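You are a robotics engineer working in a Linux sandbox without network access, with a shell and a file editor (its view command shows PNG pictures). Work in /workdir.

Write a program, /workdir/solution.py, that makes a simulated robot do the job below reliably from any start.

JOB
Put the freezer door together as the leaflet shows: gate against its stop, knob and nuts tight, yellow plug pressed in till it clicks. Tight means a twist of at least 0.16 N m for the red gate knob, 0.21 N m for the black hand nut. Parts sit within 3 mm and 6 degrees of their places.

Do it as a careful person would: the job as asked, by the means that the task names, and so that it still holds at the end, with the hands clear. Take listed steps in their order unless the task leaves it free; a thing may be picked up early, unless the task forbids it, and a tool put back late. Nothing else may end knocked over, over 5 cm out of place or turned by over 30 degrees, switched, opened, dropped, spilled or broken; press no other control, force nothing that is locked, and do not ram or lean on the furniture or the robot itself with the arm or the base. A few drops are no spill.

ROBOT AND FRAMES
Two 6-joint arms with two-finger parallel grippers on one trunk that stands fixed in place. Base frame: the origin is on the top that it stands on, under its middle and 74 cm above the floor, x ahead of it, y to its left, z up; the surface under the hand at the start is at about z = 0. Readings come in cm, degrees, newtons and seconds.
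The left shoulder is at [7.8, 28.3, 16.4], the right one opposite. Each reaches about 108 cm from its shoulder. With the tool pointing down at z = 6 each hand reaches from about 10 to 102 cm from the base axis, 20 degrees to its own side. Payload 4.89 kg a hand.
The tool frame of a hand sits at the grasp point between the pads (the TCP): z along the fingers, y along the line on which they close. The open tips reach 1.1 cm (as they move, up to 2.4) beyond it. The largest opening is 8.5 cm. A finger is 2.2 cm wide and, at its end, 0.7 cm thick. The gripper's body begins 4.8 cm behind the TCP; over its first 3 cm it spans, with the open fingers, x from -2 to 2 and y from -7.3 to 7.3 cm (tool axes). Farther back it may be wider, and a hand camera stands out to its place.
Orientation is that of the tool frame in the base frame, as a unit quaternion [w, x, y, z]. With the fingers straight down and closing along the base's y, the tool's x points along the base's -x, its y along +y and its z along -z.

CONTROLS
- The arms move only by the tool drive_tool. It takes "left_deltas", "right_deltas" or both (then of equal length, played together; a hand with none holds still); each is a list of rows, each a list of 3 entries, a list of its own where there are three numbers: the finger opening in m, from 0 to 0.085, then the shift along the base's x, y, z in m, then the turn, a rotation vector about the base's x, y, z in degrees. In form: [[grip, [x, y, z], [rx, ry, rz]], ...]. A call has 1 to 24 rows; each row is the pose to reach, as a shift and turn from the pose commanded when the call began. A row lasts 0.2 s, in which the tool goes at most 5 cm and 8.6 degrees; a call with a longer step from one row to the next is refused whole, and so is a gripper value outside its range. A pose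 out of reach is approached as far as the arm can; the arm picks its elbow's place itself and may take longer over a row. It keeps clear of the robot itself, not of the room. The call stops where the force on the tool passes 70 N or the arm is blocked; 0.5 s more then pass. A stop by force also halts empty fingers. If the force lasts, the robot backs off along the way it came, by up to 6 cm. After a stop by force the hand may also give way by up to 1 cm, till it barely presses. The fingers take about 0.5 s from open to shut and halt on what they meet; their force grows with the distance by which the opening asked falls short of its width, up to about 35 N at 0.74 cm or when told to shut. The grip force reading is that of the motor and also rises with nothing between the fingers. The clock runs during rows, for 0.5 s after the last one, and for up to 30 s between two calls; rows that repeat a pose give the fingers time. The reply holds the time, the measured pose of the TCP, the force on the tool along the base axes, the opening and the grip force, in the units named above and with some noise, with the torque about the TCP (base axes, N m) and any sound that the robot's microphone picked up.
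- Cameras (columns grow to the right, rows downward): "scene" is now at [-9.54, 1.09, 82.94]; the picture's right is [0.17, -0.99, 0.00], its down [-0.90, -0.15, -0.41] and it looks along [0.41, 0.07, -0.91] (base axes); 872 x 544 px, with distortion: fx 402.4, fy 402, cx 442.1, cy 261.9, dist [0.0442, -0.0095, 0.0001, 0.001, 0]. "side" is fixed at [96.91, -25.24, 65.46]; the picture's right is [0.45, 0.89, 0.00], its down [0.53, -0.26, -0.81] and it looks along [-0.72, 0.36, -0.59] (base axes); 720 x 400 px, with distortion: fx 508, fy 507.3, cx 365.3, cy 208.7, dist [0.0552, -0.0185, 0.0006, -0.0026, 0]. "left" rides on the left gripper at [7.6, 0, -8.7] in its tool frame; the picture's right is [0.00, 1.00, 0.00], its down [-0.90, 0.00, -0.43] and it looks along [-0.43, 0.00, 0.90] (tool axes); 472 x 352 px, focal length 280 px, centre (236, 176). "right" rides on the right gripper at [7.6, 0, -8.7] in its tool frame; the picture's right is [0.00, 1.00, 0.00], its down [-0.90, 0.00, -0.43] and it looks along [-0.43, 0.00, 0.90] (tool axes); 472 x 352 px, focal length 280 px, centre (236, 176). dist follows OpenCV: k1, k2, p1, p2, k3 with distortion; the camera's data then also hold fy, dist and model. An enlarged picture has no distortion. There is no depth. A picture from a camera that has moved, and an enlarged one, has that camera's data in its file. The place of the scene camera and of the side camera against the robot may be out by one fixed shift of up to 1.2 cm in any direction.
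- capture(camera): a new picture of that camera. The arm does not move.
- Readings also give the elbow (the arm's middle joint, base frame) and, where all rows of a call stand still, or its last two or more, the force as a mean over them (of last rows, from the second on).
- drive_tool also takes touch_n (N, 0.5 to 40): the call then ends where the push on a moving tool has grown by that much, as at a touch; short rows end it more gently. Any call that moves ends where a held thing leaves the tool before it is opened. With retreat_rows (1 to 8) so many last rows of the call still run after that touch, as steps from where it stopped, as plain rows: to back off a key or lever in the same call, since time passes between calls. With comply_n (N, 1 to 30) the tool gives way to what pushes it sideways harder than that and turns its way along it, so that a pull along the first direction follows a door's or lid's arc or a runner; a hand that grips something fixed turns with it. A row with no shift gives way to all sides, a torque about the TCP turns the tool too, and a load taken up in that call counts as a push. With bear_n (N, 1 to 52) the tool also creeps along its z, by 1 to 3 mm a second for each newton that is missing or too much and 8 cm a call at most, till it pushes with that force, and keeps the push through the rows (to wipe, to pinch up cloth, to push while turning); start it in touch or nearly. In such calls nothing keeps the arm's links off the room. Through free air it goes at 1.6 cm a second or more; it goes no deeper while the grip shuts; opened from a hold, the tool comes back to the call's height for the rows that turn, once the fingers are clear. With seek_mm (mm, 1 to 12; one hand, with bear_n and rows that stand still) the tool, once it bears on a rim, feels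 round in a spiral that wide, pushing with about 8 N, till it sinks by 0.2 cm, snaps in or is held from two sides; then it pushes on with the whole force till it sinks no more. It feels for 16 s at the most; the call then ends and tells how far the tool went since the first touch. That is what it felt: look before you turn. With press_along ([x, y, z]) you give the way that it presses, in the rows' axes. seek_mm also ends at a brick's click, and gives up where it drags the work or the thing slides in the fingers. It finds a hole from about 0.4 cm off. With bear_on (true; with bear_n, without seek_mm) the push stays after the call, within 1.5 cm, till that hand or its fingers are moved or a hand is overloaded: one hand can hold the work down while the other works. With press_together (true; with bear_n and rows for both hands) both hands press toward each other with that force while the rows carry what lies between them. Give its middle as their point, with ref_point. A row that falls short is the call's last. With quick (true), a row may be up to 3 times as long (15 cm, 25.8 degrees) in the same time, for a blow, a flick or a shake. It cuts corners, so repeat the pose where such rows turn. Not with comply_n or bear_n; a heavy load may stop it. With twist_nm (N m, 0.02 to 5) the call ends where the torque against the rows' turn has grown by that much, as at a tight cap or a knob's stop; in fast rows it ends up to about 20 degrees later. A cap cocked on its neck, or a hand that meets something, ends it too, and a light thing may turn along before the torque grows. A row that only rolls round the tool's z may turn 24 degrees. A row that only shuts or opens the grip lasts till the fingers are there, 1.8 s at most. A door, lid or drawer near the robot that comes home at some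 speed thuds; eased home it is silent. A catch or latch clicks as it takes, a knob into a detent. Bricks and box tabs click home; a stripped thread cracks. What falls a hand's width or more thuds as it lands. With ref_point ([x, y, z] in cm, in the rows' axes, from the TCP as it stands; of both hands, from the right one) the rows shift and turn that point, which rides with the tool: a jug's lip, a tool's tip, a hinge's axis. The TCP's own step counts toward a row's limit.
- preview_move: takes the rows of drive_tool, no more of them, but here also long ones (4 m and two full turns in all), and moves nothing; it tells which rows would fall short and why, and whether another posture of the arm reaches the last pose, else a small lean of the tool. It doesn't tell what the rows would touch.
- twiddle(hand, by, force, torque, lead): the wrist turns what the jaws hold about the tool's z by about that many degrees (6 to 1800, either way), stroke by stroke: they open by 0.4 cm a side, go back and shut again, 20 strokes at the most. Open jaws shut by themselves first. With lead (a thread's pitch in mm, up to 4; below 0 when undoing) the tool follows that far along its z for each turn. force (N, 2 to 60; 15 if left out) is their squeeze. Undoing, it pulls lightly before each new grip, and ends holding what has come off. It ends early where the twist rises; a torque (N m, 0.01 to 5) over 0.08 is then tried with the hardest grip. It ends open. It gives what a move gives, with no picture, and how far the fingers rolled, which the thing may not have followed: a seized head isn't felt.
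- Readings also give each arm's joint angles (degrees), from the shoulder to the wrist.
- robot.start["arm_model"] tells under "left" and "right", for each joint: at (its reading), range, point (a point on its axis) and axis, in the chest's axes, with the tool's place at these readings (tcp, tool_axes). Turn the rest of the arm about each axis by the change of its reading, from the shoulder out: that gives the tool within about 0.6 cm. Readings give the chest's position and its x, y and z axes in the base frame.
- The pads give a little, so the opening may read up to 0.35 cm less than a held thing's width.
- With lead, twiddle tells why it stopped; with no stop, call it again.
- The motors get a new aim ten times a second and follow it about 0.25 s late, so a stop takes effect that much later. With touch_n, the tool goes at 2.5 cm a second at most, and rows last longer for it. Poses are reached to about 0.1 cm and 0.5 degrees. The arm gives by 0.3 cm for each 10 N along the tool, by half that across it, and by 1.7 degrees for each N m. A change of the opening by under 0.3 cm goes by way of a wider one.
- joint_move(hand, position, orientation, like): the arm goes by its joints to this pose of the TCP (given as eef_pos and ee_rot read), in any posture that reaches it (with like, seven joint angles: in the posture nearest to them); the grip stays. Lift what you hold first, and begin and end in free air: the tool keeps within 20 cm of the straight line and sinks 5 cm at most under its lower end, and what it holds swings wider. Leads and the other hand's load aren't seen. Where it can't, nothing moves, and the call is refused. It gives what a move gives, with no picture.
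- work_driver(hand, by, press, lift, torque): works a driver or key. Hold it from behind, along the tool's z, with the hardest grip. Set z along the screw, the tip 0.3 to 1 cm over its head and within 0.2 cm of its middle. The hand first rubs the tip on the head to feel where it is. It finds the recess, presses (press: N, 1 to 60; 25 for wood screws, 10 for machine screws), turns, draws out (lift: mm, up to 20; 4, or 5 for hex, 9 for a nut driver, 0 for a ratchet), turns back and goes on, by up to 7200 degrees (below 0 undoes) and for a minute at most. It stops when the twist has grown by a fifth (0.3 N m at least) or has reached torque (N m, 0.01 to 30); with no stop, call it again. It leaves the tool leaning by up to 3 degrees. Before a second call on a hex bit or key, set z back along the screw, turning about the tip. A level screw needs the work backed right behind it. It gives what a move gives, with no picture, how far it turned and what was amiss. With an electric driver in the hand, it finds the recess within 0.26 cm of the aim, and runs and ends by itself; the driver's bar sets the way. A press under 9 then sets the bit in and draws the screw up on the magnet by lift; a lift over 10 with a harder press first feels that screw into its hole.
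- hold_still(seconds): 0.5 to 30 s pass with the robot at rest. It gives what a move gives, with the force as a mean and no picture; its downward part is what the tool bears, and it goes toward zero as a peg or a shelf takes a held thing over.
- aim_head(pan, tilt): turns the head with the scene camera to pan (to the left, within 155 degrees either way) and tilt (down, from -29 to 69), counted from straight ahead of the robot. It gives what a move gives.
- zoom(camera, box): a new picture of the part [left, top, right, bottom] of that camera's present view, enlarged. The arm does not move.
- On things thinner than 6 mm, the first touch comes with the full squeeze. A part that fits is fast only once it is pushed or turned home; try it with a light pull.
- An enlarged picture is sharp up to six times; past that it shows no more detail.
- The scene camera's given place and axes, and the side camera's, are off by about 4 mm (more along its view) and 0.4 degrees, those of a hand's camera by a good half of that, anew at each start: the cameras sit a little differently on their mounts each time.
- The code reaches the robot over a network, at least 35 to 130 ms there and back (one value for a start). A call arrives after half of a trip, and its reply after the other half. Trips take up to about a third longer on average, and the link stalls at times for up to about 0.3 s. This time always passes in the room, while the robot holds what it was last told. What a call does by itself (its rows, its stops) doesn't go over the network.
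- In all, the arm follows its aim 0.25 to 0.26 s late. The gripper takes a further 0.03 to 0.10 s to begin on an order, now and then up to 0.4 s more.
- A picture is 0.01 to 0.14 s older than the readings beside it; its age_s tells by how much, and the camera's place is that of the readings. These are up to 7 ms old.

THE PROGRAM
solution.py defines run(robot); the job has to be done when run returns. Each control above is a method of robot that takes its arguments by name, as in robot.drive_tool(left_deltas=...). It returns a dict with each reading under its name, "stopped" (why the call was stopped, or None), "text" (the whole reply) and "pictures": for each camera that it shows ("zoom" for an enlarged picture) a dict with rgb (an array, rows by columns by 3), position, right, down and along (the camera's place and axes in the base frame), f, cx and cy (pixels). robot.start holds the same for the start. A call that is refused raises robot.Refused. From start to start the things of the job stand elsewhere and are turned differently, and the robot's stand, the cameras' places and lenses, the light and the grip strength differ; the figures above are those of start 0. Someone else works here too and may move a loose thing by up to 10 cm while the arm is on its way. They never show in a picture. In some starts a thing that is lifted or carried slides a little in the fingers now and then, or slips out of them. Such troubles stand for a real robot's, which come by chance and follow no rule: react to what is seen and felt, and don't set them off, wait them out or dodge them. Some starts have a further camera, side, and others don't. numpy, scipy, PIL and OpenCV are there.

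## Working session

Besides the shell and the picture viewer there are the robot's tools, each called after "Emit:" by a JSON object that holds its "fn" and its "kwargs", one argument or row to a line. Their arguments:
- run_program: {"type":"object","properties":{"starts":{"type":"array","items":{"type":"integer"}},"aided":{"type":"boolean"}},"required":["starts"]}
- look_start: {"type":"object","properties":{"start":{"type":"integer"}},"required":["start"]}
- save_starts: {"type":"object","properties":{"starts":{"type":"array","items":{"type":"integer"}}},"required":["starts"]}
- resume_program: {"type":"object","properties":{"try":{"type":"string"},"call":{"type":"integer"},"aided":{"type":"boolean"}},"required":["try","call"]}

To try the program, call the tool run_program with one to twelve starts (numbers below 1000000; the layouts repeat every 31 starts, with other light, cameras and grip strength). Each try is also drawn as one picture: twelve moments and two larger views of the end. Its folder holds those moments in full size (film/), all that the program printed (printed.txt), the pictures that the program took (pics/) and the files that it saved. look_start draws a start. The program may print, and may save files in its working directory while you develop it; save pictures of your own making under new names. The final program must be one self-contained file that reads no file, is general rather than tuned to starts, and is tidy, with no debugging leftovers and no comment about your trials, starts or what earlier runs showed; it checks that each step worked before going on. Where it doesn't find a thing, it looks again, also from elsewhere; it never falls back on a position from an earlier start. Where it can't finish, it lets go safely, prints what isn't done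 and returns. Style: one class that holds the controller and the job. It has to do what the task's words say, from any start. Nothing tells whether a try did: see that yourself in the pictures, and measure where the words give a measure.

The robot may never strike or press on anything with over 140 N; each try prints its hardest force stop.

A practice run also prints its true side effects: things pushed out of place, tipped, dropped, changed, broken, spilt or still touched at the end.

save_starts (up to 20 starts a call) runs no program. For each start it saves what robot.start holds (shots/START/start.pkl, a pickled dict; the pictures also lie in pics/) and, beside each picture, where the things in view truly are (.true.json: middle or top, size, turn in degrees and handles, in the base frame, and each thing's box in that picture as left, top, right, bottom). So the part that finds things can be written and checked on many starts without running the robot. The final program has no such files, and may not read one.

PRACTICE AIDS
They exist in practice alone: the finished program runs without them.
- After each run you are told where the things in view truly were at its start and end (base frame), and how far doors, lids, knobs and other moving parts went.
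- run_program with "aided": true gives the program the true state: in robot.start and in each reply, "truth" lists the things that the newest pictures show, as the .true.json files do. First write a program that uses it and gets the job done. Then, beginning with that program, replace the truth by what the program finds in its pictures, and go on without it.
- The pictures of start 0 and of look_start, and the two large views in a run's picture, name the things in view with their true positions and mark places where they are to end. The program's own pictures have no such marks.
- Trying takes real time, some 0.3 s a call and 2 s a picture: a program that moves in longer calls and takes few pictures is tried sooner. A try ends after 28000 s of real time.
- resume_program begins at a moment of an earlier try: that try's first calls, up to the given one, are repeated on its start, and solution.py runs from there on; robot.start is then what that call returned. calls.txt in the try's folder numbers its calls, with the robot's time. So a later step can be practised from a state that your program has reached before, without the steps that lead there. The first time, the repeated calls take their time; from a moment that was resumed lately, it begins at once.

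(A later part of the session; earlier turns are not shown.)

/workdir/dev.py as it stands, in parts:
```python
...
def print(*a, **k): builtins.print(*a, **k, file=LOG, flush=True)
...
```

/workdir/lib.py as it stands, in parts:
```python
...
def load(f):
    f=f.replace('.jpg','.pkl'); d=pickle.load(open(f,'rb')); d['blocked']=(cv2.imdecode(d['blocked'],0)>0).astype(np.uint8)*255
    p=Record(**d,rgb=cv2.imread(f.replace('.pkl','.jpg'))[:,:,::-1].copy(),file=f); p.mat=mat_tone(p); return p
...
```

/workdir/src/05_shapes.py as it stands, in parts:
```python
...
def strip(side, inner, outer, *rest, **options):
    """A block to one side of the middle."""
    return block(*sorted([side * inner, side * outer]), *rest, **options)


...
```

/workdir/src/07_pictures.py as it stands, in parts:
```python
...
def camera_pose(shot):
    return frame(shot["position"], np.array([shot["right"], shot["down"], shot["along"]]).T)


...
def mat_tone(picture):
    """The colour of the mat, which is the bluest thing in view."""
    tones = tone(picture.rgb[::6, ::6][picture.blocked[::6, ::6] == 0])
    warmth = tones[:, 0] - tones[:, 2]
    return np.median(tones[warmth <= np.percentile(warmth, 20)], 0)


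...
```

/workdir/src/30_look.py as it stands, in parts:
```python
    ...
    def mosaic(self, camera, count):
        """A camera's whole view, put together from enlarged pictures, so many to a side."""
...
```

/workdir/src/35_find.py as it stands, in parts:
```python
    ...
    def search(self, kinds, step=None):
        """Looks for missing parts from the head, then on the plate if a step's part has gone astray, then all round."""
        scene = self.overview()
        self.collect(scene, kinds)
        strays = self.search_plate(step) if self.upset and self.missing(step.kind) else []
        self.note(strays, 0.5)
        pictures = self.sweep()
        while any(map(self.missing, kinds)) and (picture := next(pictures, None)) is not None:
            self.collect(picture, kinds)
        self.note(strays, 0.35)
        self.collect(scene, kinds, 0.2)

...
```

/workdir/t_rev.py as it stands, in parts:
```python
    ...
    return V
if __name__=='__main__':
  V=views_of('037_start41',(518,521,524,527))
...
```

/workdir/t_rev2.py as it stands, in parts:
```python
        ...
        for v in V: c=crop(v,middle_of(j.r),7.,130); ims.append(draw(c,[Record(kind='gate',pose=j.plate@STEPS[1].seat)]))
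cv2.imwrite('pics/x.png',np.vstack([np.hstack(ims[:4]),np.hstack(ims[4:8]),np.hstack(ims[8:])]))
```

Emit:
{"fn": "run_program", "kwargs": {
  "starts": [21,22,23,24,25,26,27,28,29,30]
}}

```text
start 21: the program ran to its end; ended at 2768 s after 1837 calls; force stops 0; side effects: none; picture: runs/043_start21/film.png
truly, at the start (base frame, cm): round steel door plate middle [25.0, 0.2, 4.0], turned -90.0 degrees; red port seal middle [13.6, 27.5, 0.8], turned 123.0 degrees; white slide gate middle [27.5, 27.4, 1.8], turned -105.0 degrees; pressure bar middle [44.5, -27.9, 0.6], turned 86.0 degrees; gate spring middle [44.8, -16.3, 1.0], turned -22.0 degrees; gate spring middle [25.9, -38.6, 1.0], turned 47.0 degrees; steel chute middle [19.6, 17.9, 2.5], turned 179.0 degrees; steel filler neck middle [14.4, -19.5, 2.4], turned 76.0 degrees; black hand nut middle [30.3, -38.6, 0.9], turned -177.0 degrees; black hand nut middle [25.6, -28.5, 0.9], turned 126.0 degrees; red gate knob middle [35.3, 17.6, 1.5], turned -27.0 degrees; yellow filler plug middle [33.4, -23.3, 1.4], turned 176.0 degrees; door leaflet middle [51.8, 8.2, 13.3], turned -91.0 degrees
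truly, at the end (base frame, cm): round steel door plate middle [25.0, 0.3, 4.0], turned -90.0 degrees; red port seal middle [20.2, -1.0, 1.8], turned 125.0 degrees; white slide gate middle [21.5, -0.9, 4.4], turned -91.0 degrees; pressure bar middle [20.2, -0.9, 3.8], turned 90.0 degrees; gate spring middle [20.2, -6.3, 5.4], turned -50.0 degrees; gate spring middle [20.2, 4.3, 5.4], turned 15.0 degrees; steel chute middle [19.6, 17.9, 2.5], turned 179.0 degrees; steel filler neck middle [14.4, -19.5, 2.4], turned 76.0 degrees; black hand nut middle [20.2, 4.4, 7.3], turned 135.0 degrees; black hand nut middle [20.1, -6.2, 7.3], turned 92.0 degrees; red gate knob middle [24.7, -1.0, 6.7], turned -89.0 degrees; yellow filler plug middle [33.4, -23.3, 1.4], turned 176.0 degrees
Setback: the fingers did not close on the knob.
The knob is tightened to 0.26 N m.
The first nut is tightened to 0.30 N m.
The second nut is tightened to 0.34 N m.
Setback: the chute is not in sight.
Setback: the chute is not in sight.
Setback: the chute is not in sight.
Setback: the chute is not in sight.
Setback: the chute is not in sight.
Setback: the chute is not in sight.
Setback: the chute is not in sight.
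Setback: the chute is not in sight.
Setback: the chute is not in sight.
Setback: the chute is not in sight.
Stopped: the chute is not in sight.
Not done: chute, neck, plug

start 22: the program ran to its end; ended at 897 s after 570 calls; force stops 0; side effects: none; picture: runs/043_start22/film.png
truly, at the start (base frame, cm): round steel door plate middle [31.8, -4.0, 4.0], turned -179.0 degrees; red port seal middle [30.1, 26.3, 0.8], turned -139.0 degrees; white slide gate middle [25.5, 44.5, 1.8], turned -82.0 degrees; pressure bar middle [22.1, -28.0, 0.6], turned 131.0 degrees; gate spring middle [26.0, -38.3, 1.0], turned 127.0 degrees; gate spring middle [13.1, -14.6, 1.0], turned -171.0 degrees; steel chute middle [9.2, 17.4, 2.5], turned 157.0 degrees; steel filler neck middle [47.8, -21.9, 2.4], turned 128.0 degrees; black hand nut middle [18.9, -42.5, 0.9], turned 152.0 degrees; black hand nut middle [35.8, -30.1, 0.9], turned 93.0 degrees; red gate knob middle [24.7, 17.2, 1.5], turned 98.0 degrees; yellow filler plug middle [33.3, -24.1, 1.4], turned -174.0 degrees; door leaflet middle [64.0, -7.7, 13.3], turned -94.0 degrees
truly, at the end (base frame, cm): round steel door plate middle [31.8, -4.0, 4.0], turned -180.0 degrees; red port seal middle [30.5, 0.7, 1.8], turned -139.0 degrees; white slide gate middle [30.5, -0.6, 4.4], turned 180.0 degrees; pressure bar middle [30.4, 0.8, 3.8], turned -180.0 degrees; gate spring middle [25.2, 0.8, 5.4], turned 153.0 degrees; gate spring middle [35.9, 0.8, 5.4], turned -140.0 degrees; steel chute middle [30.5, 5.8, 4.2], turned -180.0 degrees; steel filler neck middle [30.6, -12.3, 3.5], turned 155.0 degrees; black hand nut middle [25.2, 0.7, 7.3], turned -154.0 degrees; black hand nut middle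 [35.8, 0.8, 7.3], turned 115.0 degrees; red gate knob middle [30.5, -3.8, 6.7], turned 75.0 degrees; yellow filler plug middle [30.6, -12.3, 6.6], turned -143.0 degrees
The knob is tightened to 0.26 N m.
The first nut is tightened to 0.32 N m.
The second nut is tightened to 0.34 N m.
The plug has clicked home.
The door is assembled.

start 23: the program ran to its end; ended at 812 s after 516 calls; force stops 0; side effects: none; picture: runs/043_start23/film.png
truly, at the start (base frame, cm): round steel door plate middle [32.1, 4.7, 4.0], turned -92.0 degrees; red port seal middle [23.1, 23.6, 0.8], turned 75.0 degrees; white slide gate middle [36.9, 31.1, 1.8], turned -176.0 degrees; pressure bar middle [47.4, -21.3, 0.6], turned 71.0 degrees; gate spring middle [36.1, -34.0, 1.0], turned -32.0 degrees; gate spring middle [8.7, -20.9, 1.0], turned -165.0 degrees; steel chute middle [12.4, 28.1, 2.5], turned 45.0 degrees; steel filler neck middle [14.7, -14.4, 2.4], turned -7.0 degrees; black hand nut middle [14.9, -34.5, 0.9], turned 127.0 degrees; black hand nut middle [29.0, -29.8, 0.9], turned 18.0 degrees; red gate knob middle [35.9, 22.6, 1.5], turned -69.0 degrees; yellow filler plug middle [25.6, -17.1, 1.4], turned 110.0 degrees; door leaflet middle [64.0, -8.9, 13.3], turned -85.0 degrees; glove carton middle [68.0, 51.0, 6.0], turned -95.0 degrees
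truly, at the end (base frame, cm): round steel door plate middle [32.1, 4.7, 4.0], turned -92.0 degrees; red port seal middle [27.2, 3.6, 1.8], turned 101.0 degrees; white slide gate middle [28.6, 3.7, 4.4], turned -92.0 degrees; pressure bar middle [27.3, 3.7, 3.8], turned -92.0 degrees; gate spring middle [27.1, -1.7, 5.4], turned 24.0 degrees; gate spring middle [27.5, 9.0, 5.4], turned -138.0 degrees; steel chute middle [22.3, 3.8, 4.2], turned -92.0 degrees; steel filler neck middle [40.2, 3.3, 3.5], turned 22.0 degrees; black hand nut middle [27.1, -1.6, 7.3], turned 160.0 degrees; black hand nut middle [27.5, 9.0, 7.3], turned 29.0 degrees; red gate knob middle [31.8, 3.6, 6.7], turned -100.0 degrees; yellow filler plug middle [40.2, 3.3, 6.6], turned 107.0 degrees
The knob is tightened to 0.25 N m.
The first nut is tightened to 0.39 N m.
The second nut is tightened to 0.31 N m.
The plug has clicked home.
The door is assembled.

start 24: the program ran to its end; ended at 819 s after 511 calls; force stops 0; side effects: none; picture: runs/043_start24/film.png
truly, at the start (base frame, cm): round steel door plate middle [32.1, 4.0, 4.0], turned -95.0 degrees; red port seal middle [20.5, 23.4, 0.8], turned 28.0 degrees; white slide gate middle [22.4, 37.9, 1.8], turned 67.0 degrees; pressure bar middle [9.3, -12.9, 0.6], turned 79.0 degrees; gate spring middle [16.3, -7.8, 1.0], turned 79.0 degrees; gate spring middle [41.4, -22.1, 1.0], turned -20.0 degrees; steel chute middle [52.6, 33.8, 2.5], turned 149.0 degrees; steel filler neck middle [39.9, -14.6, 2.4], turned -90.0 degrees; black hand nut middle [20.3, -27.4, 0.9], turned -6.0 degrees; black hand nut middle [27.5, -31.9, 0.9], turned 158.0 degrees; red gate knob middle [39.5, 23.6, 1.5], turned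 -81.0 degrees; yellow filler plug middle [26.8, -16.1, 1.4], turned 27.0 degrees; door leaflet middle [64.2, 0.3, 13.3], turned -89.0 degrees
truly, at the end (base frame, cm): round steel door plate middle [32.0, 4.0, 4.0], turned -95.0 degrees; red port seal middle [27.1, 3.2, 1.8], turned 53.0 degrees; white slide gate middle [28.5, 3.1, 4.4], turned -96.0 degrees; pressure bar middle [27.2, 3.2, 3.8], turned 85.0 degrees; gate spring middle [26.5, -2.0, 5.4], turned 106.0 degrees; gate spring middle [27.7, 8.5, 5.4], turned 60.0 degrees; steel chute middle [22.1, 3.7, 4.2], turned -95.0 degrees; steel filler neck middle [40.1, 1.9, 3.5], turned -94.0 degrees; black hand nut middle [27.6, 8.5, 7.3], turned -4.0 degrees; black hand nut middle [26.6, -2.0, 7.3], turned 135.0 degrees; red gate knob middle [31.7, 2.8, 6.7], turned -107.0 degrees; yellow filler plug middle [40.1, 1.9, 6.6], turned 21.0 degrees
The knob is tightened to 0.26 N m.
The first nut is tightened to 0.49 N m.
The second nut is tightened to 0.33 N m.
The plug has clicked home.
The door is assembled.

start 25: the program ran to its end; ended at 806 s after 495 calls; force stops 0; side effects: none; picture: runs/043_start25/film.png
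truly, at the start (base frame, cm): round steel door plate middle [29.8, 12.4, 4.0], turned -94.0 degrees; red port seal middle [10.5, 26.4, 0.8], turned 96.0 degrees; white slide gate middle [20.2, 45.3, 1.8], turned 176.0 degrees; pressure bar middle [6.1, -26.2, 0.6], turned -52.0 degrees; gate spring middle [41.5, -13.1, 1.0], turned 153.0 degrees; gate spring middle [12.4, -4.2, 1.0], turned -137.0 degrees; steel chute middle [31.4, 39.6, 2.5], turned 45.0 degrees; steel filler neck middle [5.7, -11.2, 2.4], turned -47.0 degrees; black hand nut middle [13.6, -13.0, 0.9], turned -122.0 degrees; black hand nut middle [20.3, -18.7, 0.9], turned -106.0 degrees; red gate knob middle [30.5, 29.7, 1.5], turned -75.0 degrees; yellow filler plug middle [32.5, -13.3, 1.4], turned 80.0 degrees; door leaflet middle [56.5, 15.2, 13.3], turned -95.0 degrees; glove carton middle [63.0, 56.0, 6.0], turned -95.0 degrees
truly, at the end (base frame, cm): round steel door plate middle [29.8, 12.4, 4.0], turned -94.0 degrees; red port seal middle [24.9, 11.6, 1.8], turned 96.0 degrees; white slide gate middle [26.3, 11.5, 4.4], turned -95.0 degrees; pressure bar middle [24.9, 11.6, 3.8], turned -95.0 degrees; gate spring middle [24.5, 6.2, 5.4], turned 178.0 degrees; gate spring middle [25.2, 16.9, 5.4], turned -81.0 degrees; steel chute middle [19.9, 11.9, 4.2], turned -94.0 degrees; steel filler neck middle [37.9, 10.5, 3.5], turned 8.0 degrees; black hand nut middle [24.5, 6.3, 7.3], turned -120.0 degrees; black hand nut middle [25.3, 16.9, 7.3], turned -101.0 degrees; red gate knob middle [29.5, 11.2, 6.7], turned -74.0 degrees; yellow filler plug middle [37.9, 10.5, 6.6], turned 105.0 degrees
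The knob is tightened to 0.29 N m.
The first nut is tightened to 0.33 N m.
The second nut is tightened to 0.47 N m.
The plug has clicked home.
The door is assembled.

start 26: the program ran to its end; ended at 1322 s after 1292 calls; force stops 0; side effects: none; picture: runs/043_start26/film.png
truly, at the start (base frame, cm): round steel door plate middle [33.1, 17.5, 4.0], turned -93.0 degrees; red port seal middle [4.5, 21.9, 0.8], turned 141.0 degrees; white slide gate middle [25.0, 53.2, 1.8], turned 126.0 degrees; pressure bar middle [37.2, -23.6, 0.6], turned 147.0 degrees; gate spring middle [18.8, -13.5, 1.0], turned -92.0 degrees; gate spring middle [8.3, 1.8, 1.0], turned 103.0 degrees; steel chute middle [46.7, 37.9, 2.5], turned 45.0 degrees; steel filler neck middle [24.9, -7.6, 2.4], turned 19.0 degrees; black hand nut middle [26.9, -26.0, 0.9], turned 31.0 degrees; black hand nut middle [34.0, -11.1, 0.9], turned 54.0 degrees; red gate knob middle [26.2, 42.4, 1.5], turned 176.0 degrees; yellow filler plug middle [34.8, -3.7, 1.4], turned 158.0 degrees; glove carton middle [68.0, 61.0, 6.0], turned -95.0 degrees; door leaflet middle [60.4, 6.9, 13.3], turned -82.0 degrees
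truly, at the end (base frame, cm): round steel door plate middle [33.1, 17.5, 4.0], turned -93.0 degrees; red port seal middle [28.2, 16.6, 1.8], turned 139.0 degrees; white slide gate middle [29.6, 16.5, 4.4], turned -94.0 degrees; pressure bar middle [28.3, 16.6, 3.8], turned 87.0 degrees; gate spring middle [28.0, 11.3, 5.4], turned -67.0 degrees; gate spring middle [8.3, 1.8, 1.0], turned 103.0 degrees; steel chute middle [46.7, 37.9, 2.5], turned 45.0 degrees; steel filler neck middle [24.9, -7.6, 2.4], turned 19.0 degrees; black hand nut middle [26.9, -26.0, 0.9], turned 31.0 degrees; black hand nut middle [34.0, -11.1, 0.9], turned 54.0 degrees; red gate knob middle [32.8, 16.3, 6.7], turned -180.0 degrees; yellow filler plug middle [34.8, -3.7, 1.4], turned 158.0 degrees
The knob is tightened to 0.27 N m.
Setback: the spring is not in sight.
Setback: the spring is not in sight.
Setback: the spring is not in sight.
Setback: the spring is not in sight.
Setback: the spring is not in sight.
Setback: the spring is not in sight.
Setback: the spring is not in sight.
Setback: the spring is not in sight.
Setback: the spring is not in sight.
Setback: the spring is not in sight.
Stopped: the spring is not in sight.
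Not done: second spring, first nut, second nut, chute, neck, plug

start 27: the program ran to its end; ended at 828 s after 498 calls; force stops 0; side effects: none; picture: runs/043_start27/film.png
truly, at the start (base frame, cm): round steel door plate middle [30.0, 15.2, 4.0], turned -90.0 degrees; red port seal middle [29.6, 55.1, 0.8], turned -41.0 degrees; white slide gate middle [21.2, 38.8, 1.8], turned -158.0 degrees; pressure bar middle [16.2, -4.3, 0.6], turned -150.0 degrees; gate spring middle [26.1, -18.9, 1.0], turned -6.0 degrees; gate spring middle [34.3, -9.9, 1.0], turned -56.0 degrees; steel chute middle [45.7, 24.3, 2.5], turned 67.0 degrees; steel filler neck middle [33.5, -18.1, 2.4], turned -129.0 degrees; black hand nut middle [12.3, -22.5, 0.9], turned -46.0 degrees; black hand nut middle [43.6, -22.7, 0.9], turned 100.0 degrees; red gate knob middle [41.6, 34.5, 1.5], turned -39.0 degrees; yellow filler plug middle [44.9, -6.3, 1.4], turned 170.0 degrees; door leaflet middle [62.5, 16.6, 13.3], turned -99.0 degrees; glove carton middle [68.0, 61.0, 6.0], turned -95.0 degrees
truly, at the end (base frame, cm): round steel door plate middle [30.0, 15.2, 4.0], turned -90.0 degrees; red port seal middle [25.1, 14.1, 1.8], turned -12.0 degrees; white slide gate middle [26.6, 14.0, 4.4], turned -90.0 degrees; pressure bar middle [25.2, 14.0, 3.8], turned 90.0 degrees; gate spring middle [25.2, 19.3, 5.4], turned -6.0 degrees; gate spring middle [25.1, 8.6, 5.4], turned -58.0 degrees; steel chute middle [20.2, 14.0, 4.2], turned -90.0 degrees; steel filler neck middle [38.2, 13.9, 3.5], turned -106.0 degrees; black hand nut middle [25.2, 8.7, 7.3], turned -33.0 degrees; black hand nut middle [25.2, 19.3, 7.3], turned 85.0 degrees; red gate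 knob middle [29.8, 14.0, 6.7], turned -60.0 degrees; yellow filler plug middle [38.2, 13.9, 6.6], turned -160.0 degrees
The knob is tightened to 0.26 N m.
The first nut is tightened to 0.40 N m.
The second nut is tightened to 0.35 N m.
The plug has clicked home.
The door is assembled.

start 28: the program ran to its end; ended at 823 s after 544 calls; force stops 0; side effects: none; picture: runs/043_start28/film.png
truly, at the start (base frame, cm): round steel door plate middle [26.4, 0.1, 4.0], turned -93.0 degrees; red port seal middle [31.4, 34.8, 0.8], turned -134.0 degrees; white slide gate middle [2.7, 28.6, 1.8], turned -38.0 degrees; pressure bar middle [5.5, -24.5, 0.6], turned -101.0 degrees; gate spring middle [34.0, -17.9, 1.0], turned -85.0 degrees; gate spring middle [8.1, 13.7, 1.0], turned -54.0 degrees; steel chute middle [34.2, 23.1, 2.5], turned -4.0 degrees; steel filler neck middle [44.0, -30.0, 2.4], turned -81.0 degrees; black hand nut middle [14.3, -26.4, 0.9], turned 32.0 degrees; black hand nut middle [21.1, -30.5, 0.9], turned 9.0 degrees; red gate knob middle [21.6, 20.9, 1.5], turned -153.0 degrees; yellow filler plug middle [39.9, -20.7, 1.4], turned -152.0 degrees; door leaflet middle [58.3, -3.0, 13.3], turned -90.0 degrees
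truly, at the end (base frame, cm): round steel door plate middle [26.3, 0.1, 4.0], turned -93.0 degrees; red port seal middle [21.4, -0.8, 1.8], turned -103.0 degrees; white slide gate middle [22.8, -0.9, 4.4], turned -94.0 degrees; pressure bar middle [21.5, -0.8, 3.8], turned -93.0 degrees; gate spring middle [21.7, 4.5, 5.4], turned -55.0 degrees; gate spring middle [21.2, -6.1, 5.4], turned -54.0 degrees; steel chute middle [16.5, -0.6, 4.2], turned -92.0 degrees; steel filler neck middle [34.5, -1.5, 3.5], turned -51.0 degrees; black hand nut middle [21.2, -6.1, 7.3], turned 22.0 degrees; black hand nut middle [21.7, 4.4, 7.3], turned -9.0 degrees; red gate knob middle [26.0, -1.1, 6.7], turned -148.0 degrees; yellow filler plug middle [34.5, -1.5, 6.6], turned -125.0 degrees
The knob is tightened to 0.29 N m.
The first nut is tightened to 0.32 N m.
The second nut is tightened to 0.37 N m.
Setback: the neck slipped out of the fingers.
The plug has clicked home.
The door is assembled.

start 29: the program ran to its end; ended at 859 s after 519 calls; force stops 0; side effects: none; picture: runs/043_start29/film.png
truly, at the start (base frame, cm): round steel door plate middle [27.6, 6.2, 4.0], turned -178.0 degrees; red port seal middle [8.9, 17.4, 0.8], turned -75.0 degrees; white slide gate middle [29.5, 42.9, 1.8], turned 75.0 degrees; pressure bar middle [13.8, -13.8, 0.6], turned 160.0 degrees; gate spring middle [46.5, 17.5, 1.0], turned -79.0 degrees; gate spring middle [13.4, -30.4, 1.0], turned -34.0 degrees; steel chute middle [43.7, 25.3, 2.5], turned -71.0 degrees; steel filler neck middle [38.2, -35.9, 2.4], turned 115.0 degrees; black hand nut middle [27.3, -23.1, 0.9], turned -102.0 degrees; black hand nut middle [35.7, -29.3, 0.9], turned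 -105.0 degrees; red gate knob middle [23.4, 34.2, 1.5], turned 101.0 degrees; yellow filler plug middle [38.4, -15.0, 1.4], turned -155.0 degrees; door leaflet middle [60.2, 1.9, 13.3], turned -92.0 degrees; glove carton middle [68.0, 51.0, 6.0], turned -95.0 degrees
truly, at the end (base frame, cm): round steel door plate middle [27.6, 6.2, 4.0], turned -178.0 degrees; red port seal middle [26.2, 11.0, 1.8], turned -129.0 degrees; white slide gate middle [26.3, 9.6, 4.4], turned -179.0 degrees; pressure bar middle [26.3, 11.0, 3.8], turned 2.0 degrees; gate spring middle [20.9, 10.8, 5.4], turned -103.0 degrees; gate spring middle [31.6, 11.2, 5.4], turned 4.0 degrees; steel chute middle [26.0, 16.0, 4.2], turned -178.0 degrees; steel filler neck middle [26.7, -2.0, 3.5], turned 148.0 degrees; black hand nut middle [20.9, 10.8, 7.3], turned -89.0 degrees; black hand nut middle [31.5, 11.1, 7.3], turned -92.0 degrees; red gate knob middle [26.3, 6.4, 6.7], turned 110.0 degrees; yellow filler plug middle [26.7, -2.0, 6.6], turned -153.0 degrees
The knob is tightened to 0.25 N m.
The first nut is tightened to 0.34 N m.
The second nut is tightened to 0.39 N m.
The plug has clicked home.
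The door is assembled.

start 30: the program ran to its end; ended at 824 s after 555 calls; force stops 0; side effects: none; picture: runs/043_start30/film.png
truly, at the start (base frame, cm): round steel door plate middle [32.0, 7.6, 4.0], turned -173.0 degrees; red port seal middle [24.6, 42.4, 0.8], turned 108.0 degrees; white slide gate middle [9.3, 22.2, 1.8], turned -51.0 degrees; pressure bar middle [3.6, -13.7, 0.6], turned 154.0 degrees; gate spring middle [21.6, -10.8, 1.0], turned 56.0 degrees; gate spring middle [26.1, -35.5, 1.0], turned -12.0 degrees; steel chute middle [31.9, 29.0, 2.5], turned 177.0 degrees; steel filler neck middle [20.3, -22.4, 2.4], turned 48.0 degrees; black hand nut middle [10.7, -30.3, 0.9], turned -44.0 degrees; black hand nut middle [18.5, -15.6, 0.9], turned 148.0 degrees; red gate knob middle [37.6, 24.5, 1.5], turned 98.0 degrees; yellow filler plug middle [30.7, -24.2, 1.4], turned -91.0 degrees; glove carton middle [68.0, 51.0, 6.0], turned -95.0 degrees; door leaflet middle [62.0, 1.7, 13.3], turned -87.0 degrees
truly, at the end (base frame, cm): round steel door plate middle [32.0, 7.7, 4.0], turned -173.0 degrees; red port seal middle [30.2, 12.4, 1.8], turned 57.0 degrees; white slide gate middle [30.4, 10.9, 4.4], turned -174.0 degrees; pressure bar middle [30.2, 12.2, 3.8], turned -173.0 degrees; gate spring middle [25.0, 11.7, 5.4], turned 63.0 degrees; gate spring middle [35.4, 13.0, 5.4], turned 24.0 degrees; steel chute middle [29.6, 17.2, 4.2], turned -173.0 degrees; steel filler neck middle [31.7, -0.7, 3.5], turned 44.0 degrees; black hand nut middle [24.9, 11.7, 7.3], turned -13.0 degrees; black hand nut middle [35.4, 12.9, 7.3], turned 158.0 degrees; red gate knob middle [30.7, 7.8, 6.7], turned 105.0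 degrees; yellow filler plug middle [31.7, -0.7, 6.6], turned -55.0 degrees
The knob is tightened to 0.27 N m.
Setback: the bar slipped out of the fingers.
The first nut is tightened to 0.47 N m.
The second nut is tightened to 0.30 N m.
Setback: the neck slipped out of the fingers.
The plug has clicked home.
The door is assembled.
```

```bash
cd /workdir; nproc; for s in 21 22 23 24 25 26 27 28 29 30; do echo $s $(stat -c %y runs/043_start$s/pics/$(ls runs/043_start$s/pics | head -1) | cut -c12-19) $(stat -c %y runs/043_start$s/film.png | cut -c12-19); done; cat > t_mos.py <<'E'
from lib import *
def tiles(run):
    F=sorted(glob.glob('runs/%s/pics/*_zoom.json'%run),key=lambda f:int(f.split('/')[-1].split('_')[0])); return [(f,json.load(open(f))) for f in F]
def scenes(run):
    T=[(f,j) for f,j in tiles(run) if j['position'][2]>70]; return [T[i:i+9] for i in range(0,len(T),9)]
def build(run,T,camera='scene',count=3):
    j0=json.load(open('runs/%s/pics/000_%s.json'%(run,camera))); j0['rgb']=cv2.imread('runs/%s/pics/000_%s.png'%(run,camera))[:,:,::-1]
    it=iter(T)
    class J(DoorAssembler):
        def zoom(s,c,b): f,j=next(it); return dict(j,rgb=cv2.imread(f.replace('.json','.png'))[:,:,::-1].copy())
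    p=J(Record(start={'pictures':{camera:j0}})).mosaic(camera,count); p.mat=mat_tone(p); return p
if __name__=='__main__':
  ims=[]
  for run in ('043_start21','043_start26'):
    S=scenes(run); print(run,len(S),[s[0][0][-14:-10] for s in S]); row=[]
    for T in (S[0],S[2]):
        p=build(run,T); row.append(cv2.resize(p.rgb[:,:,::-1],None,fx=.36,fy=.36,interpolation=cv2.INTER_AREA))
    ims.append(np.hstack(row))
  cv2.imwrite('pics/x.png',np.vstack(ims))
E
./py t_mos.py; ls runs/043_start21/pics | head -5
```

```text
2
21 00:00:00 00:00:00
22 00:00:00 00:00:00
23 00:00:00 00:00:00
24 00:00:00 00:00:00
25 00:00:00 00:00:00
26 00:00:00 00:00:00
27 00:00:00 00:00:00
28 00:00:00 00:00:00
29 00:00:00 00:00:00
30 00:00:00 00:00:00
043_start21 40 ['/006', '/453', '/471', '/531', '/592', '/601', '/619', '/679', '/740', '/749', '/767', '/827', '/887', '/896', '/914', '/973', '1034', '1043', '1061', '1120', '1180', '1189', '1207', '1266', '1326', '1335', '1353', '1412', '1472', '1481', '1499', '1557', '1618', '1627', '1644', '1703', '1763', '1772', '1790', '1848']
043_start26 23 ['/006', '/055', '/306', '/393', '/440', '/490', '/537', '/586', '/633', '/682', '/729', '/778', '/825', '/874', '/921', '/970', '1017', '1065', '1112', '1161', '1207', '1256', '1303']
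000_left.json
000_left.png
000_right.json
000_right.png
000_scene.json
```

View /workdir/pics/x.png

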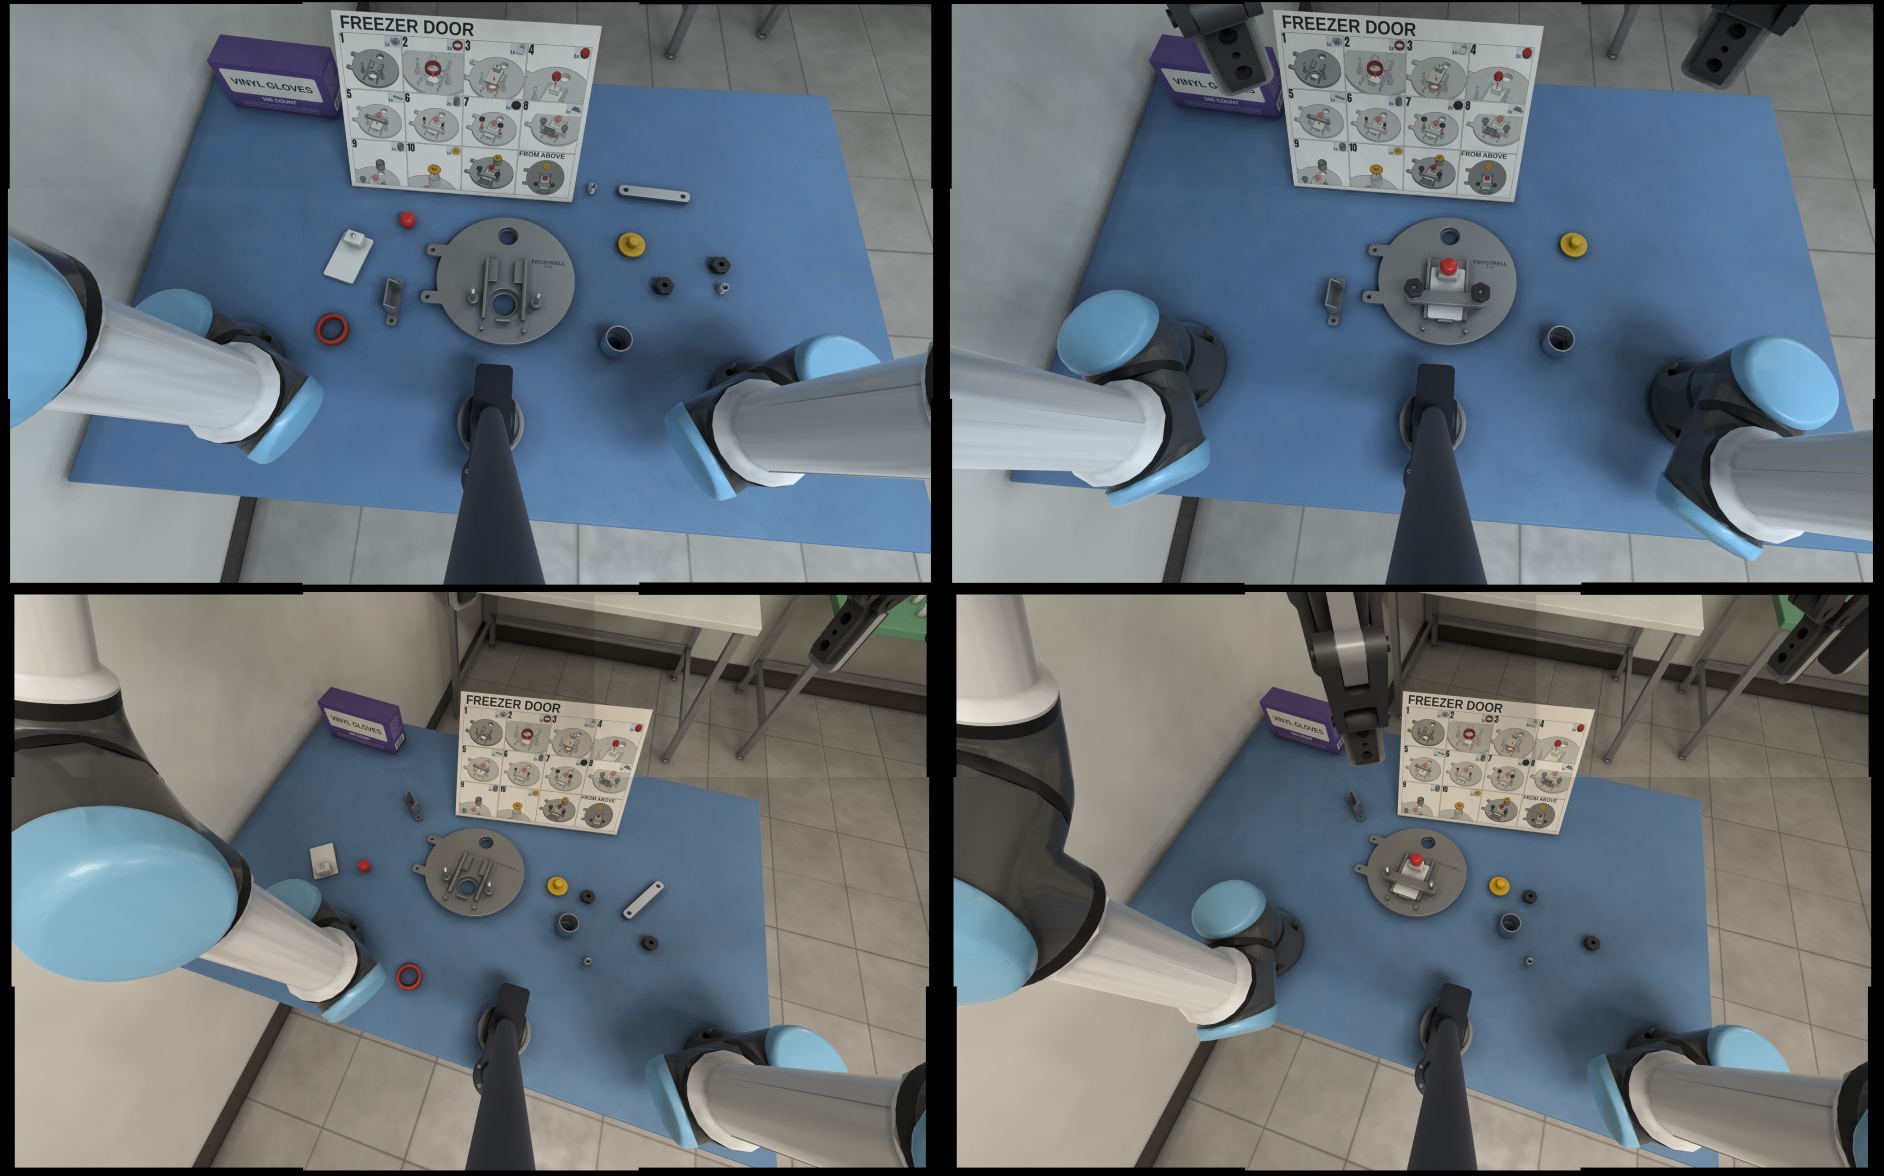

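Emit:
{"fn": "save_starts", "kwargs": {
  "starts": [21,22,23,24,25,26,27,28,29,30]
}}

```text
shots/21: start.pkl, pics/000_scene.true.json, pics/000_right.true.json, pics/000_left.true.json, pics/000_side.true.json
shots/22: start.pkl, pics/000_scene.true.json, pics/000_right.true.json, pics/000_left.true.json, pics/000_side.true.json
shots/23: start.pkl, pics/000_scene.true.json, pics/000_right.true.json, pics/000_left.true.json, pics/000_side.true.json
shots/24: start.pkl, pics/000_scene.true.json, pics/000_right.true.json, pics/000_left.true.json, pics/000_side.true.json
shots/25: start.pkl, pics/000_scene.true.json, pics/000_right.true.json, pics/000_left.true.json, pics/000_side.true.json
shots/26: start.pkl, pics/000_scene.true.json, pics/000_right.true.json, pics/000_left.true.json, pics/000_side.true.json
shots/27: start.pkl, pics/000_scene.true.json, pics/000_right.true.json, pics/000_left.true.json, pics/000_side.true.json
shots/28: start.pkl, pics/000_scene.true.json, pics/000_right.true.json, pics/000_left.true.json, pics/000_side.true.json
shots/29: start.pkl, pics/000_scene.true.json, pics/000_right.true.json, pics/000_left.true.json, pics/000_side.true.json
shots/30: start.pkl, pics/000_scene.true.json, pics/000_right.true.json, pics/000_left.true.json, pics/000_side.true.json
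```

```bash
cd /workdir && cat ghost.py src/04_arms.py; ./py - <<'E'
from t_mos import *
for run,a,b in (('043_start21',425,600),('043_start26',40,125)):
    print(run,[(f[-14:-10].strip('/'),j['position']) for f,j in tiles(run) if a<int(f.split('/')[-1].split('_')[0])<b and j['position'][2]<70])
E
```

```text
from lib import *
W=pickle.load(open('/workdir/walls.pkl','rb'))
class Ghost(DoorAssembler):
    """perfect motion, no physics: tests the planning"""
    def __init__(s,n,seed=None):
        o=offline(n); super().__init__(o.robot); s.leaflet,s.plate,s.loose=o.leaflet,o.plate,o.loose; s.n=n
        s.P={h:DoorAssembler.pose(s,h) for h in HANDS}; s.nrows=0; s.out=[]; s.wall=99
        for k in dict.fromkeys(st.kind for st in STEPS):
            for _ in range(s.missing(k)): s.loose.append(Record(kind=k,pose=frame(s.free_places(k,np.array([30,-30.,0]))[0]),on_mat=True))
        if seed is not None:
            r=np.random.default_rng(seed)
            for p in s.loose:
                for _ in range(30):
                    q=frame([*r.uniform(-7,7,2),0])@turned_about(p.pose,p.kind,about_z(r.uniform(-180,180))); c=q[:2,3]; R=SHAPES[p.kind].radius
                    if all(norm(c-t.pose[:2,3])>R+SHAPES[t.kind].radius+1 for t in s.things() if t is not p) and min(norm(c-[6,42]),norm(c-[6,-42]))>10+R and norm(c)>8+R and c[0]>0 and s.leaflet_gap(np.array([[[*c,2,R]]]))[0]>3 and abs(c[1])<46: p.pose=q; break
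    def pose(s,h): return s.P[h]
    def width(s,h): return s.opening[h]
    def in_reach(s,*a): return True
    def stay(s,*a,**k): pass
    def follow(s,h,poses,hold=0,**k):
        s.P[h]=poses[-1]; s.nrows+=len(poses); w=joined(arm_spheres(h,postures_of(h,poses))[0])[:,5:]
        s.wall=min(s.wall,(W[s.n][1]-w[...,1]-w[...,3]).min(),(w[...,1]-w[...,3]-W[s.n][0]).min())
    def look_at(s,h,p): return True
    def search(s,*a): pass
    def hand_picture(s,*a): return None
    def measure_load(s,p): pass
    def pick(s,way,part):
        s.P[way.hand]=s.above(way.tool); s.load=way; s.forget(part)
        l=way.lean; s.out.append(way.hand[0]+(f'{l:.0f}' if l else ''))
    def go(s):
        e0=''
        for h in HANDS: s.park(h)
        s.ends=W[s.n].copy(); s.out.append(f'{e0}{s.ends}')
        for h in HANDS:
            over=postures_of(h,frame(s.plate[:3,3]+17*UP,tool_axes(0.))[None])[0]; n=0
            for roll,rise in ((-120.,0.),(-40.,8.),(40.,0.),(120.,8.)):
                q=over+[0,0,rise,roll-over[3],0,0]
                if len(s.making_way(h,q[None])): s.travel(h,tool_poses(h,q[None])[0]); n+=1
            if n<4: s.out.append(f'{h} views {n}')
        for st in STEPS:
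            try:
                s.fetch(st); h=s.load.hand; t=s.seating(st,s.load,-.9); s.travel(h,s.above(t),[t])
                if st.twist:
                    s.P[h]=t; s.load=None; lo,hi=s.roll_range(h,t); s.P[h]=s.above(t)
                    if hi-lo<250: s.out.append(f'roll{hi-lo:.0f}')
            except RuntimeError as e:
                P=[p for p in s.loose if p.kind==st.kind]; s.out.append(f'<{st.name} {P[0].pose[:2,3].round() if P else ""}: {e}>')
                if s.load is None and P: s.forget(P[0])
            s.load=None; s.fitted.append(Record(kind=st.kind,pose=st.seat))
        for h in HANDS: s.park(h)
if __name__=='__main__':
    seed=None if sys.argv[1]=='-' else int(sys.argv[1])
    for n in map(int,sys.argv[2:]):
        g=Ghost(n,None if seed is None else seed*100+n); t0=time.time()
        try: g.go()
        except RuntimeError as e: g.out.append(f'FAIL {e}')
        print(n,*g.out,'rows',g.nrows,'wall%.1f'%g.wall,'%.0fs'%(time.time()-t0),flush=True)
# ---------------------------------------------------------------------- arms

def postures_of(hand, poses):
    """Tool poses as rows of (heading, wrist reach, wrist height, roll, lean x, lean y) about the arm's base."""
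    wrist = poses[:, :3, 3] - TOOL_LENGTH * poses[:, :3, 2] - [BASE_X, BASE_Y * SIDE[hand], 0.0]
    radius = np.maximum(norm(wrist[:, :2], axis=1), WRIST_ASIDE + 1e-6)
    heading = np.degrees(np.arctan2(wrist[:, 1], wrist[:, 0]) + SIDE[hand] * np.arcsin(WRIST_ASIDE / radius))
    local = about_z(-heading) @ poses[:, :3, :3]
    normal = np.cross(-UP, local[:, :, 2])
    lean = unit(normal) * np.degrees(np.arctan2(norm(normal, axis=1), -local[:, 2, 2]))[:, None]
    plumb = spin(-lean) @ local
    roll = np.degrees(np.arctan2(-plumb[:, 1, 0], -plumb[:, 0, 0]))
    return np.c_[heading, np.sqrt(radius ** 2 - WRIST_ASIDE ** 2), wrist[:, 2], roll, lean[:, :2]]


def tool_poses(hand, postures):
    """The reverse of postures_of."""
    heading = about_z(postures[:, 0])
    axes = heading @ spin(np.c_[postures[:, 4:6], np.zeros(len(postures))]) @ about_z(postures[:, 3]) @ TOOL_DOWN
    wrist = (postures[:, 1:2] * heading[:, :, 0] - WRIST_ASIDE * SIDE[hand] * heading[:, :, 1]
             + postures[:, 2:3] * UP + [BASE_X, BASE_Y * SIDE[hand], 0.0])
    return frame(wrist + TOOL_LENGTH * axes[:, :, 2], axes)


def between(hand, first, last):
    """The postures from first to last, in steps that one row of a move can take."""
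    poses = tool_poses(hand, first + np.linspace(0, 1, 9)[:, None] * (last - first))
    way = norm(np.diff(poses[:, :3, 3], axis=0), axis=1).max()
    turn = norm(rotvec(poses[1:, :3, :3] @ poses[:-1, :3, :3].transpose(0, 2, 1)), axis=1).max()
    count = int(np.ceil(max(8 * way / 4.4, 8 * turn / 7.8, abs(last[0] - first[0]) / 7.0, 1.0)))
    return first + np.linspace(0, 1, count + 1)[1:, None] * (last - first)


def both(make):
    return [make(side) for side in (1.0, -1.0)]


def chain(start, end, radius, count):
    """For each posture, a row of spheres from one point to another."""
    centres = start[:, None] + np.linspace(0, 1, count)[:, None] * (end - start)[:, None]
    return np.concatenate([centres, np.full(centres.shape[:2] + (1,), radius)], 2).astype(np.float32)


def arm_spheres(hand, postures, opening=5.0, overhang=(0.0, 0.0)):
    """Spheres (x, y, z, r) that cover the arm, by section, and which of the postures are in reach."""
    x, y, z, tcp = np.moveaxis(tool_poses(hand, postures)[:, :3], 2, 0)
    heading = about_z(postures[:, 0])
    ahead, aside = heading[:, :, 0], SIDE[hand] * heading[:, :, 1]
    foot = np.tile([BASE_X, BASE_Y * SIDE[hand], 0.0], (len(postures), 1))
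    shoulder = foot + SHOULDER_Z * UP
    wrist3 = tcp - TOOL_LENGTH * z
    out = unit(SIDE[hand] * np.cross(z, aside))
    wrist2 = wrist3 - WRIST_OUT * out
    wrist1 = wrist2 + 12.7 * aside
    forward, rise = ((wrist1 - shoulder) * ahead).sum(1), wrist1[:, 2] - SHOULDER_Z
    span = np.hypot(forward, rise)
    bend = (UPPER_ARM ** 2 + span ** 2 - FOREARM ** 2) / (2 * UPPER_ARM * span)
    pitch = np.arctan2(rise, forward) + np.arccos(np.clip(bend, -1, 1))
    elbow = shoulder + UPPER_ARM * (np.cos(pitch)[:, None] * ahead + np.sin(pitch)[:, None] * UP)
    reachable = ((span > 13.0) & (span < 81.0) & (postures[:, 1] > 8.0) & (np.abs(postures[:, 3]) <= MAX_ROLL)
                 & (np.abs(postures[:, 0]) < 165.0))
    tip, half = tcp + tip_reach(opening) * z, opening / 2
    sections = {
        "shoulder": [chain(foot, foot, 7.5, 1), chain(foot + 6 * UP, shoulder + 2 * UP, 6.0, 4),
                     chain(shoulder - 5 * aside, shoulder - 15.8 * aside, 6.0, 3)],
        "upper arm": [chain(shoulder - 13.8 * aside, elbow - 13.8 * aside, 5.1, 11)],
        "forearm": [chain(elbow - 14.7 * aside, elbow - 2.7 * aside, 5.6, 4),
                    chain(elbow - 0.7 * aside, wrist1, 4.0, 11)],
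        "wrist": [chain(wrist1 + 2 * aside, wrist2, 4.1, 5), chain(wrist2 - out, wrist3 + out, 4.1, 4)],
        "hand": [chain(wrist3 - 2 * z, tcp - 8.5 * z, 4.1, 6),
                 chain(tcp - 4.5 * x - 11 * z, tcp - 4.5 * x - 8 * z, 1.8, 2),
                 chain(tcp + 7.6 * x - 9.3 * z, tcp + 4.5 * x - 12 * z, 2.0, 2),
                 *both(lambda s: chain(tcp + s * (5.2 + 0.1 * opening) * y - 9.5 * z,
                                       tip + s * (half + 1.7) * y - 5.6 * z, 1.6, 3))],
        "fingers": both(lambda s: chain(tip + s * (half + 0.5) * y - 3.5 * z,
                                        tip + s * (half + 0.3) * y - 1.1 * z, 1.1, 3)),
        "load": [chain(tip + overhang[0] * x, tip + overhang[1] * x, 1.0, 4)],
    }
    return {name: np.concatenate(parts, 1) for name, parts in sections.items()}, reachable


def joined(sections, names=None):
    return np.concatenate([sections[name] for name in names or sections], 1)


def mast_spheres(pan):
    """Spheres that cover the head, its mast and the bracket that pans with it."""
    ahead = about_z(pan)[:, 0]
    spheres = [np.r_[2.5 * UP, 5.4], np.r_[-9.0 * ahead + 83.0 * UP, 8.0]]
    spheres += [np.r_[along * ahead + 10.5 * UP, 2.7] for along in np.linspace(-11.0, 5.0, 6)]
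    spheres += [np.r_[-12.0 * t * ahead + (10.0 + 68.0 * t) * UP, 2.2] for t in np.linspace(0.05, 1.0, 18)]
    return np.array([spheres], np.float32)


def gap(first, second):
    """The least gap, for each posture, between two sets of spheres."""
    one, two = first[..., :3], second[..., :3]
    square = (one * one).sum(2)[:, :, None] + (two * two).sum(2)[:, None] - 2 * one @ two.transpose(0, 2, 1)
    return (np.sqrt(np.maximum(square, 0.0)) - first[:, :, None, 3] - second[:, None, :, 3]).min((1, 2))

043_start21 [('449', [12.53, 4.63, 23.68]), ('464', [28.45, 18.1, 34.57]), ('465', [28.45, 18.11, 34.57]), ('466', [28.45, 18.11, 34.57]), ('467', [28.45, 18.11, 34.57]), ('482', [28.49, 17.86, 34.74]), ('483', [28.49, 17.86, 34.75]), ('484', [28.49, 17.86, 34.75]), ('485', [28.48, 17.86, 34.75]), ('489', [47.19, 1.87, 34.58]), ('490', [47.19, 1.87, 34.58]), ('491', [47.19, 1.87, 34.58]), ('492', [47.18, 1.87, 34.58]), ('495', [47.12, 31.9, 34.71]), ('496', [47.13, 31.89, 34.71]), ('497', [47.13, 31.89, 34.7]), ('498', [47.13, 31.88, 34.7]), ('501', [10.01, 0.59, 34.65]), ('502', [10.01, 0.58, 34.69]), ('503', [10.01, 0.58, 34.69]), ('504', [10.0, 0.58, 34.69]), ('507', [47.35, -1.77, 34.79]), ('508', [47.37, -1.78, 34.79]), ('509', [47.37, -1.78, 34.8]), ('510', [47.37, -1.78, 34.79]), ('514', [47.36, -31.75, 34.68]), ('515', [47.36, -31.74, 34.68]), ('516', [47.37, -31.74, 34.67]), ('517', [47.37, -31.73, 34.67]), ('520', [32.19, -50.72, 34.76]), ('521', [32.2, -50.72, 34.76]), ('522', [32.2, -50.72, 34.76]), ('523', [32.2, -50.72, 34.76]), ('542', [28.49, 18.0, 34.69]), ('543', [28.49, 18.0, 34.69]), ('544', [28.49, 18.0, 34.69]), ('545', [28.49, 18.01, 34.7]), ('549', [47.2, 1.92, 34.62]), ('550', [47.2, 1.93, 34.6]), ('551', [47.19, 1.92, 34.6]), ('552', [47.19, 1.92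, 34.6]), ('555', [47.23, 31.93, 34.84]), ('556', [47.23, 31.92, 34.83]), ('557', [47.24, 31.91, 34.83]), ('558', [47.24, 31.91, 34.83]), ('561', [10.06, 0.67, 34.63]), ('562', [10.05, 0.66, 34.63]), ('563', [10.05, 0.66, 34.63]), ('564', [10.05, 0.66, 34.63]), ('567', [47.38, -2.08, 34.81]), ('568', [47.37, -2.07, 34.81]), ('570', [47.36, -2.07, 34.81]), ('571', [47.35, -2.07, 34.81]), ('574', [47.25, -31.81, 34.83]), ('575', [47.25, -31.8, 34.83]), ('576', [47.25, -31.8, 34.83]), ('577', [47.25, -31.79, 34.83]), ('580', [32.31, -50.72, 34.62]), ('581', [32.32, -50.72, 34.62]), ('582', [32.32, -50.72, 34.62]), ('583', [32.32, -50.72, 34.62])]
043_start26 [('042', [25.72, 14.43, 33.7]), ('045', [33.32, 8.71, 25.7]), ('049', [40.57, 15.29, 33.61]), ('067', [10.01, -0.69, 34.48]), ('068', [10.0, -0.68, 34.48]), ('069', [10.0, -0.68, 34.49]), ('070', [10.0, -0.68, 34.49]), ('073', [47.21, 2.42, 34.81]), ('074', [47.22, 2.43, 34.81]), ('075', [47.22, 2.43, 34.81]), ('076', [47.22, 2.43, 34.81]), ('080', [47.49, 31.75, 34.77]), ('081', [47.5, 31.74, 34.77]), ('082', [47.5, 31.74, 34.77]), ('083', [47.5, 31.73, 34.76]), ('086', [32.1, 50.65, 34.89]), ('087', [32.11, 50.65, 34.88]), ('088', [32.11, 50.65, 34.88]), ('089', [32.11, 50.65, 34.89]), ('094', [46.91, -1.78, 34.68]), ('095', [46.91, -1.78, 34.68]), ('096', [46.9, -1.78, 34.68]), ('097', [46.9, -1.78, 34.68]), ('106', [6.76, 14.3, 23.86]), ('114', [6.67, 14.28, 12.0]), ('118', [30.07, 8.67, 23.52])]
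```

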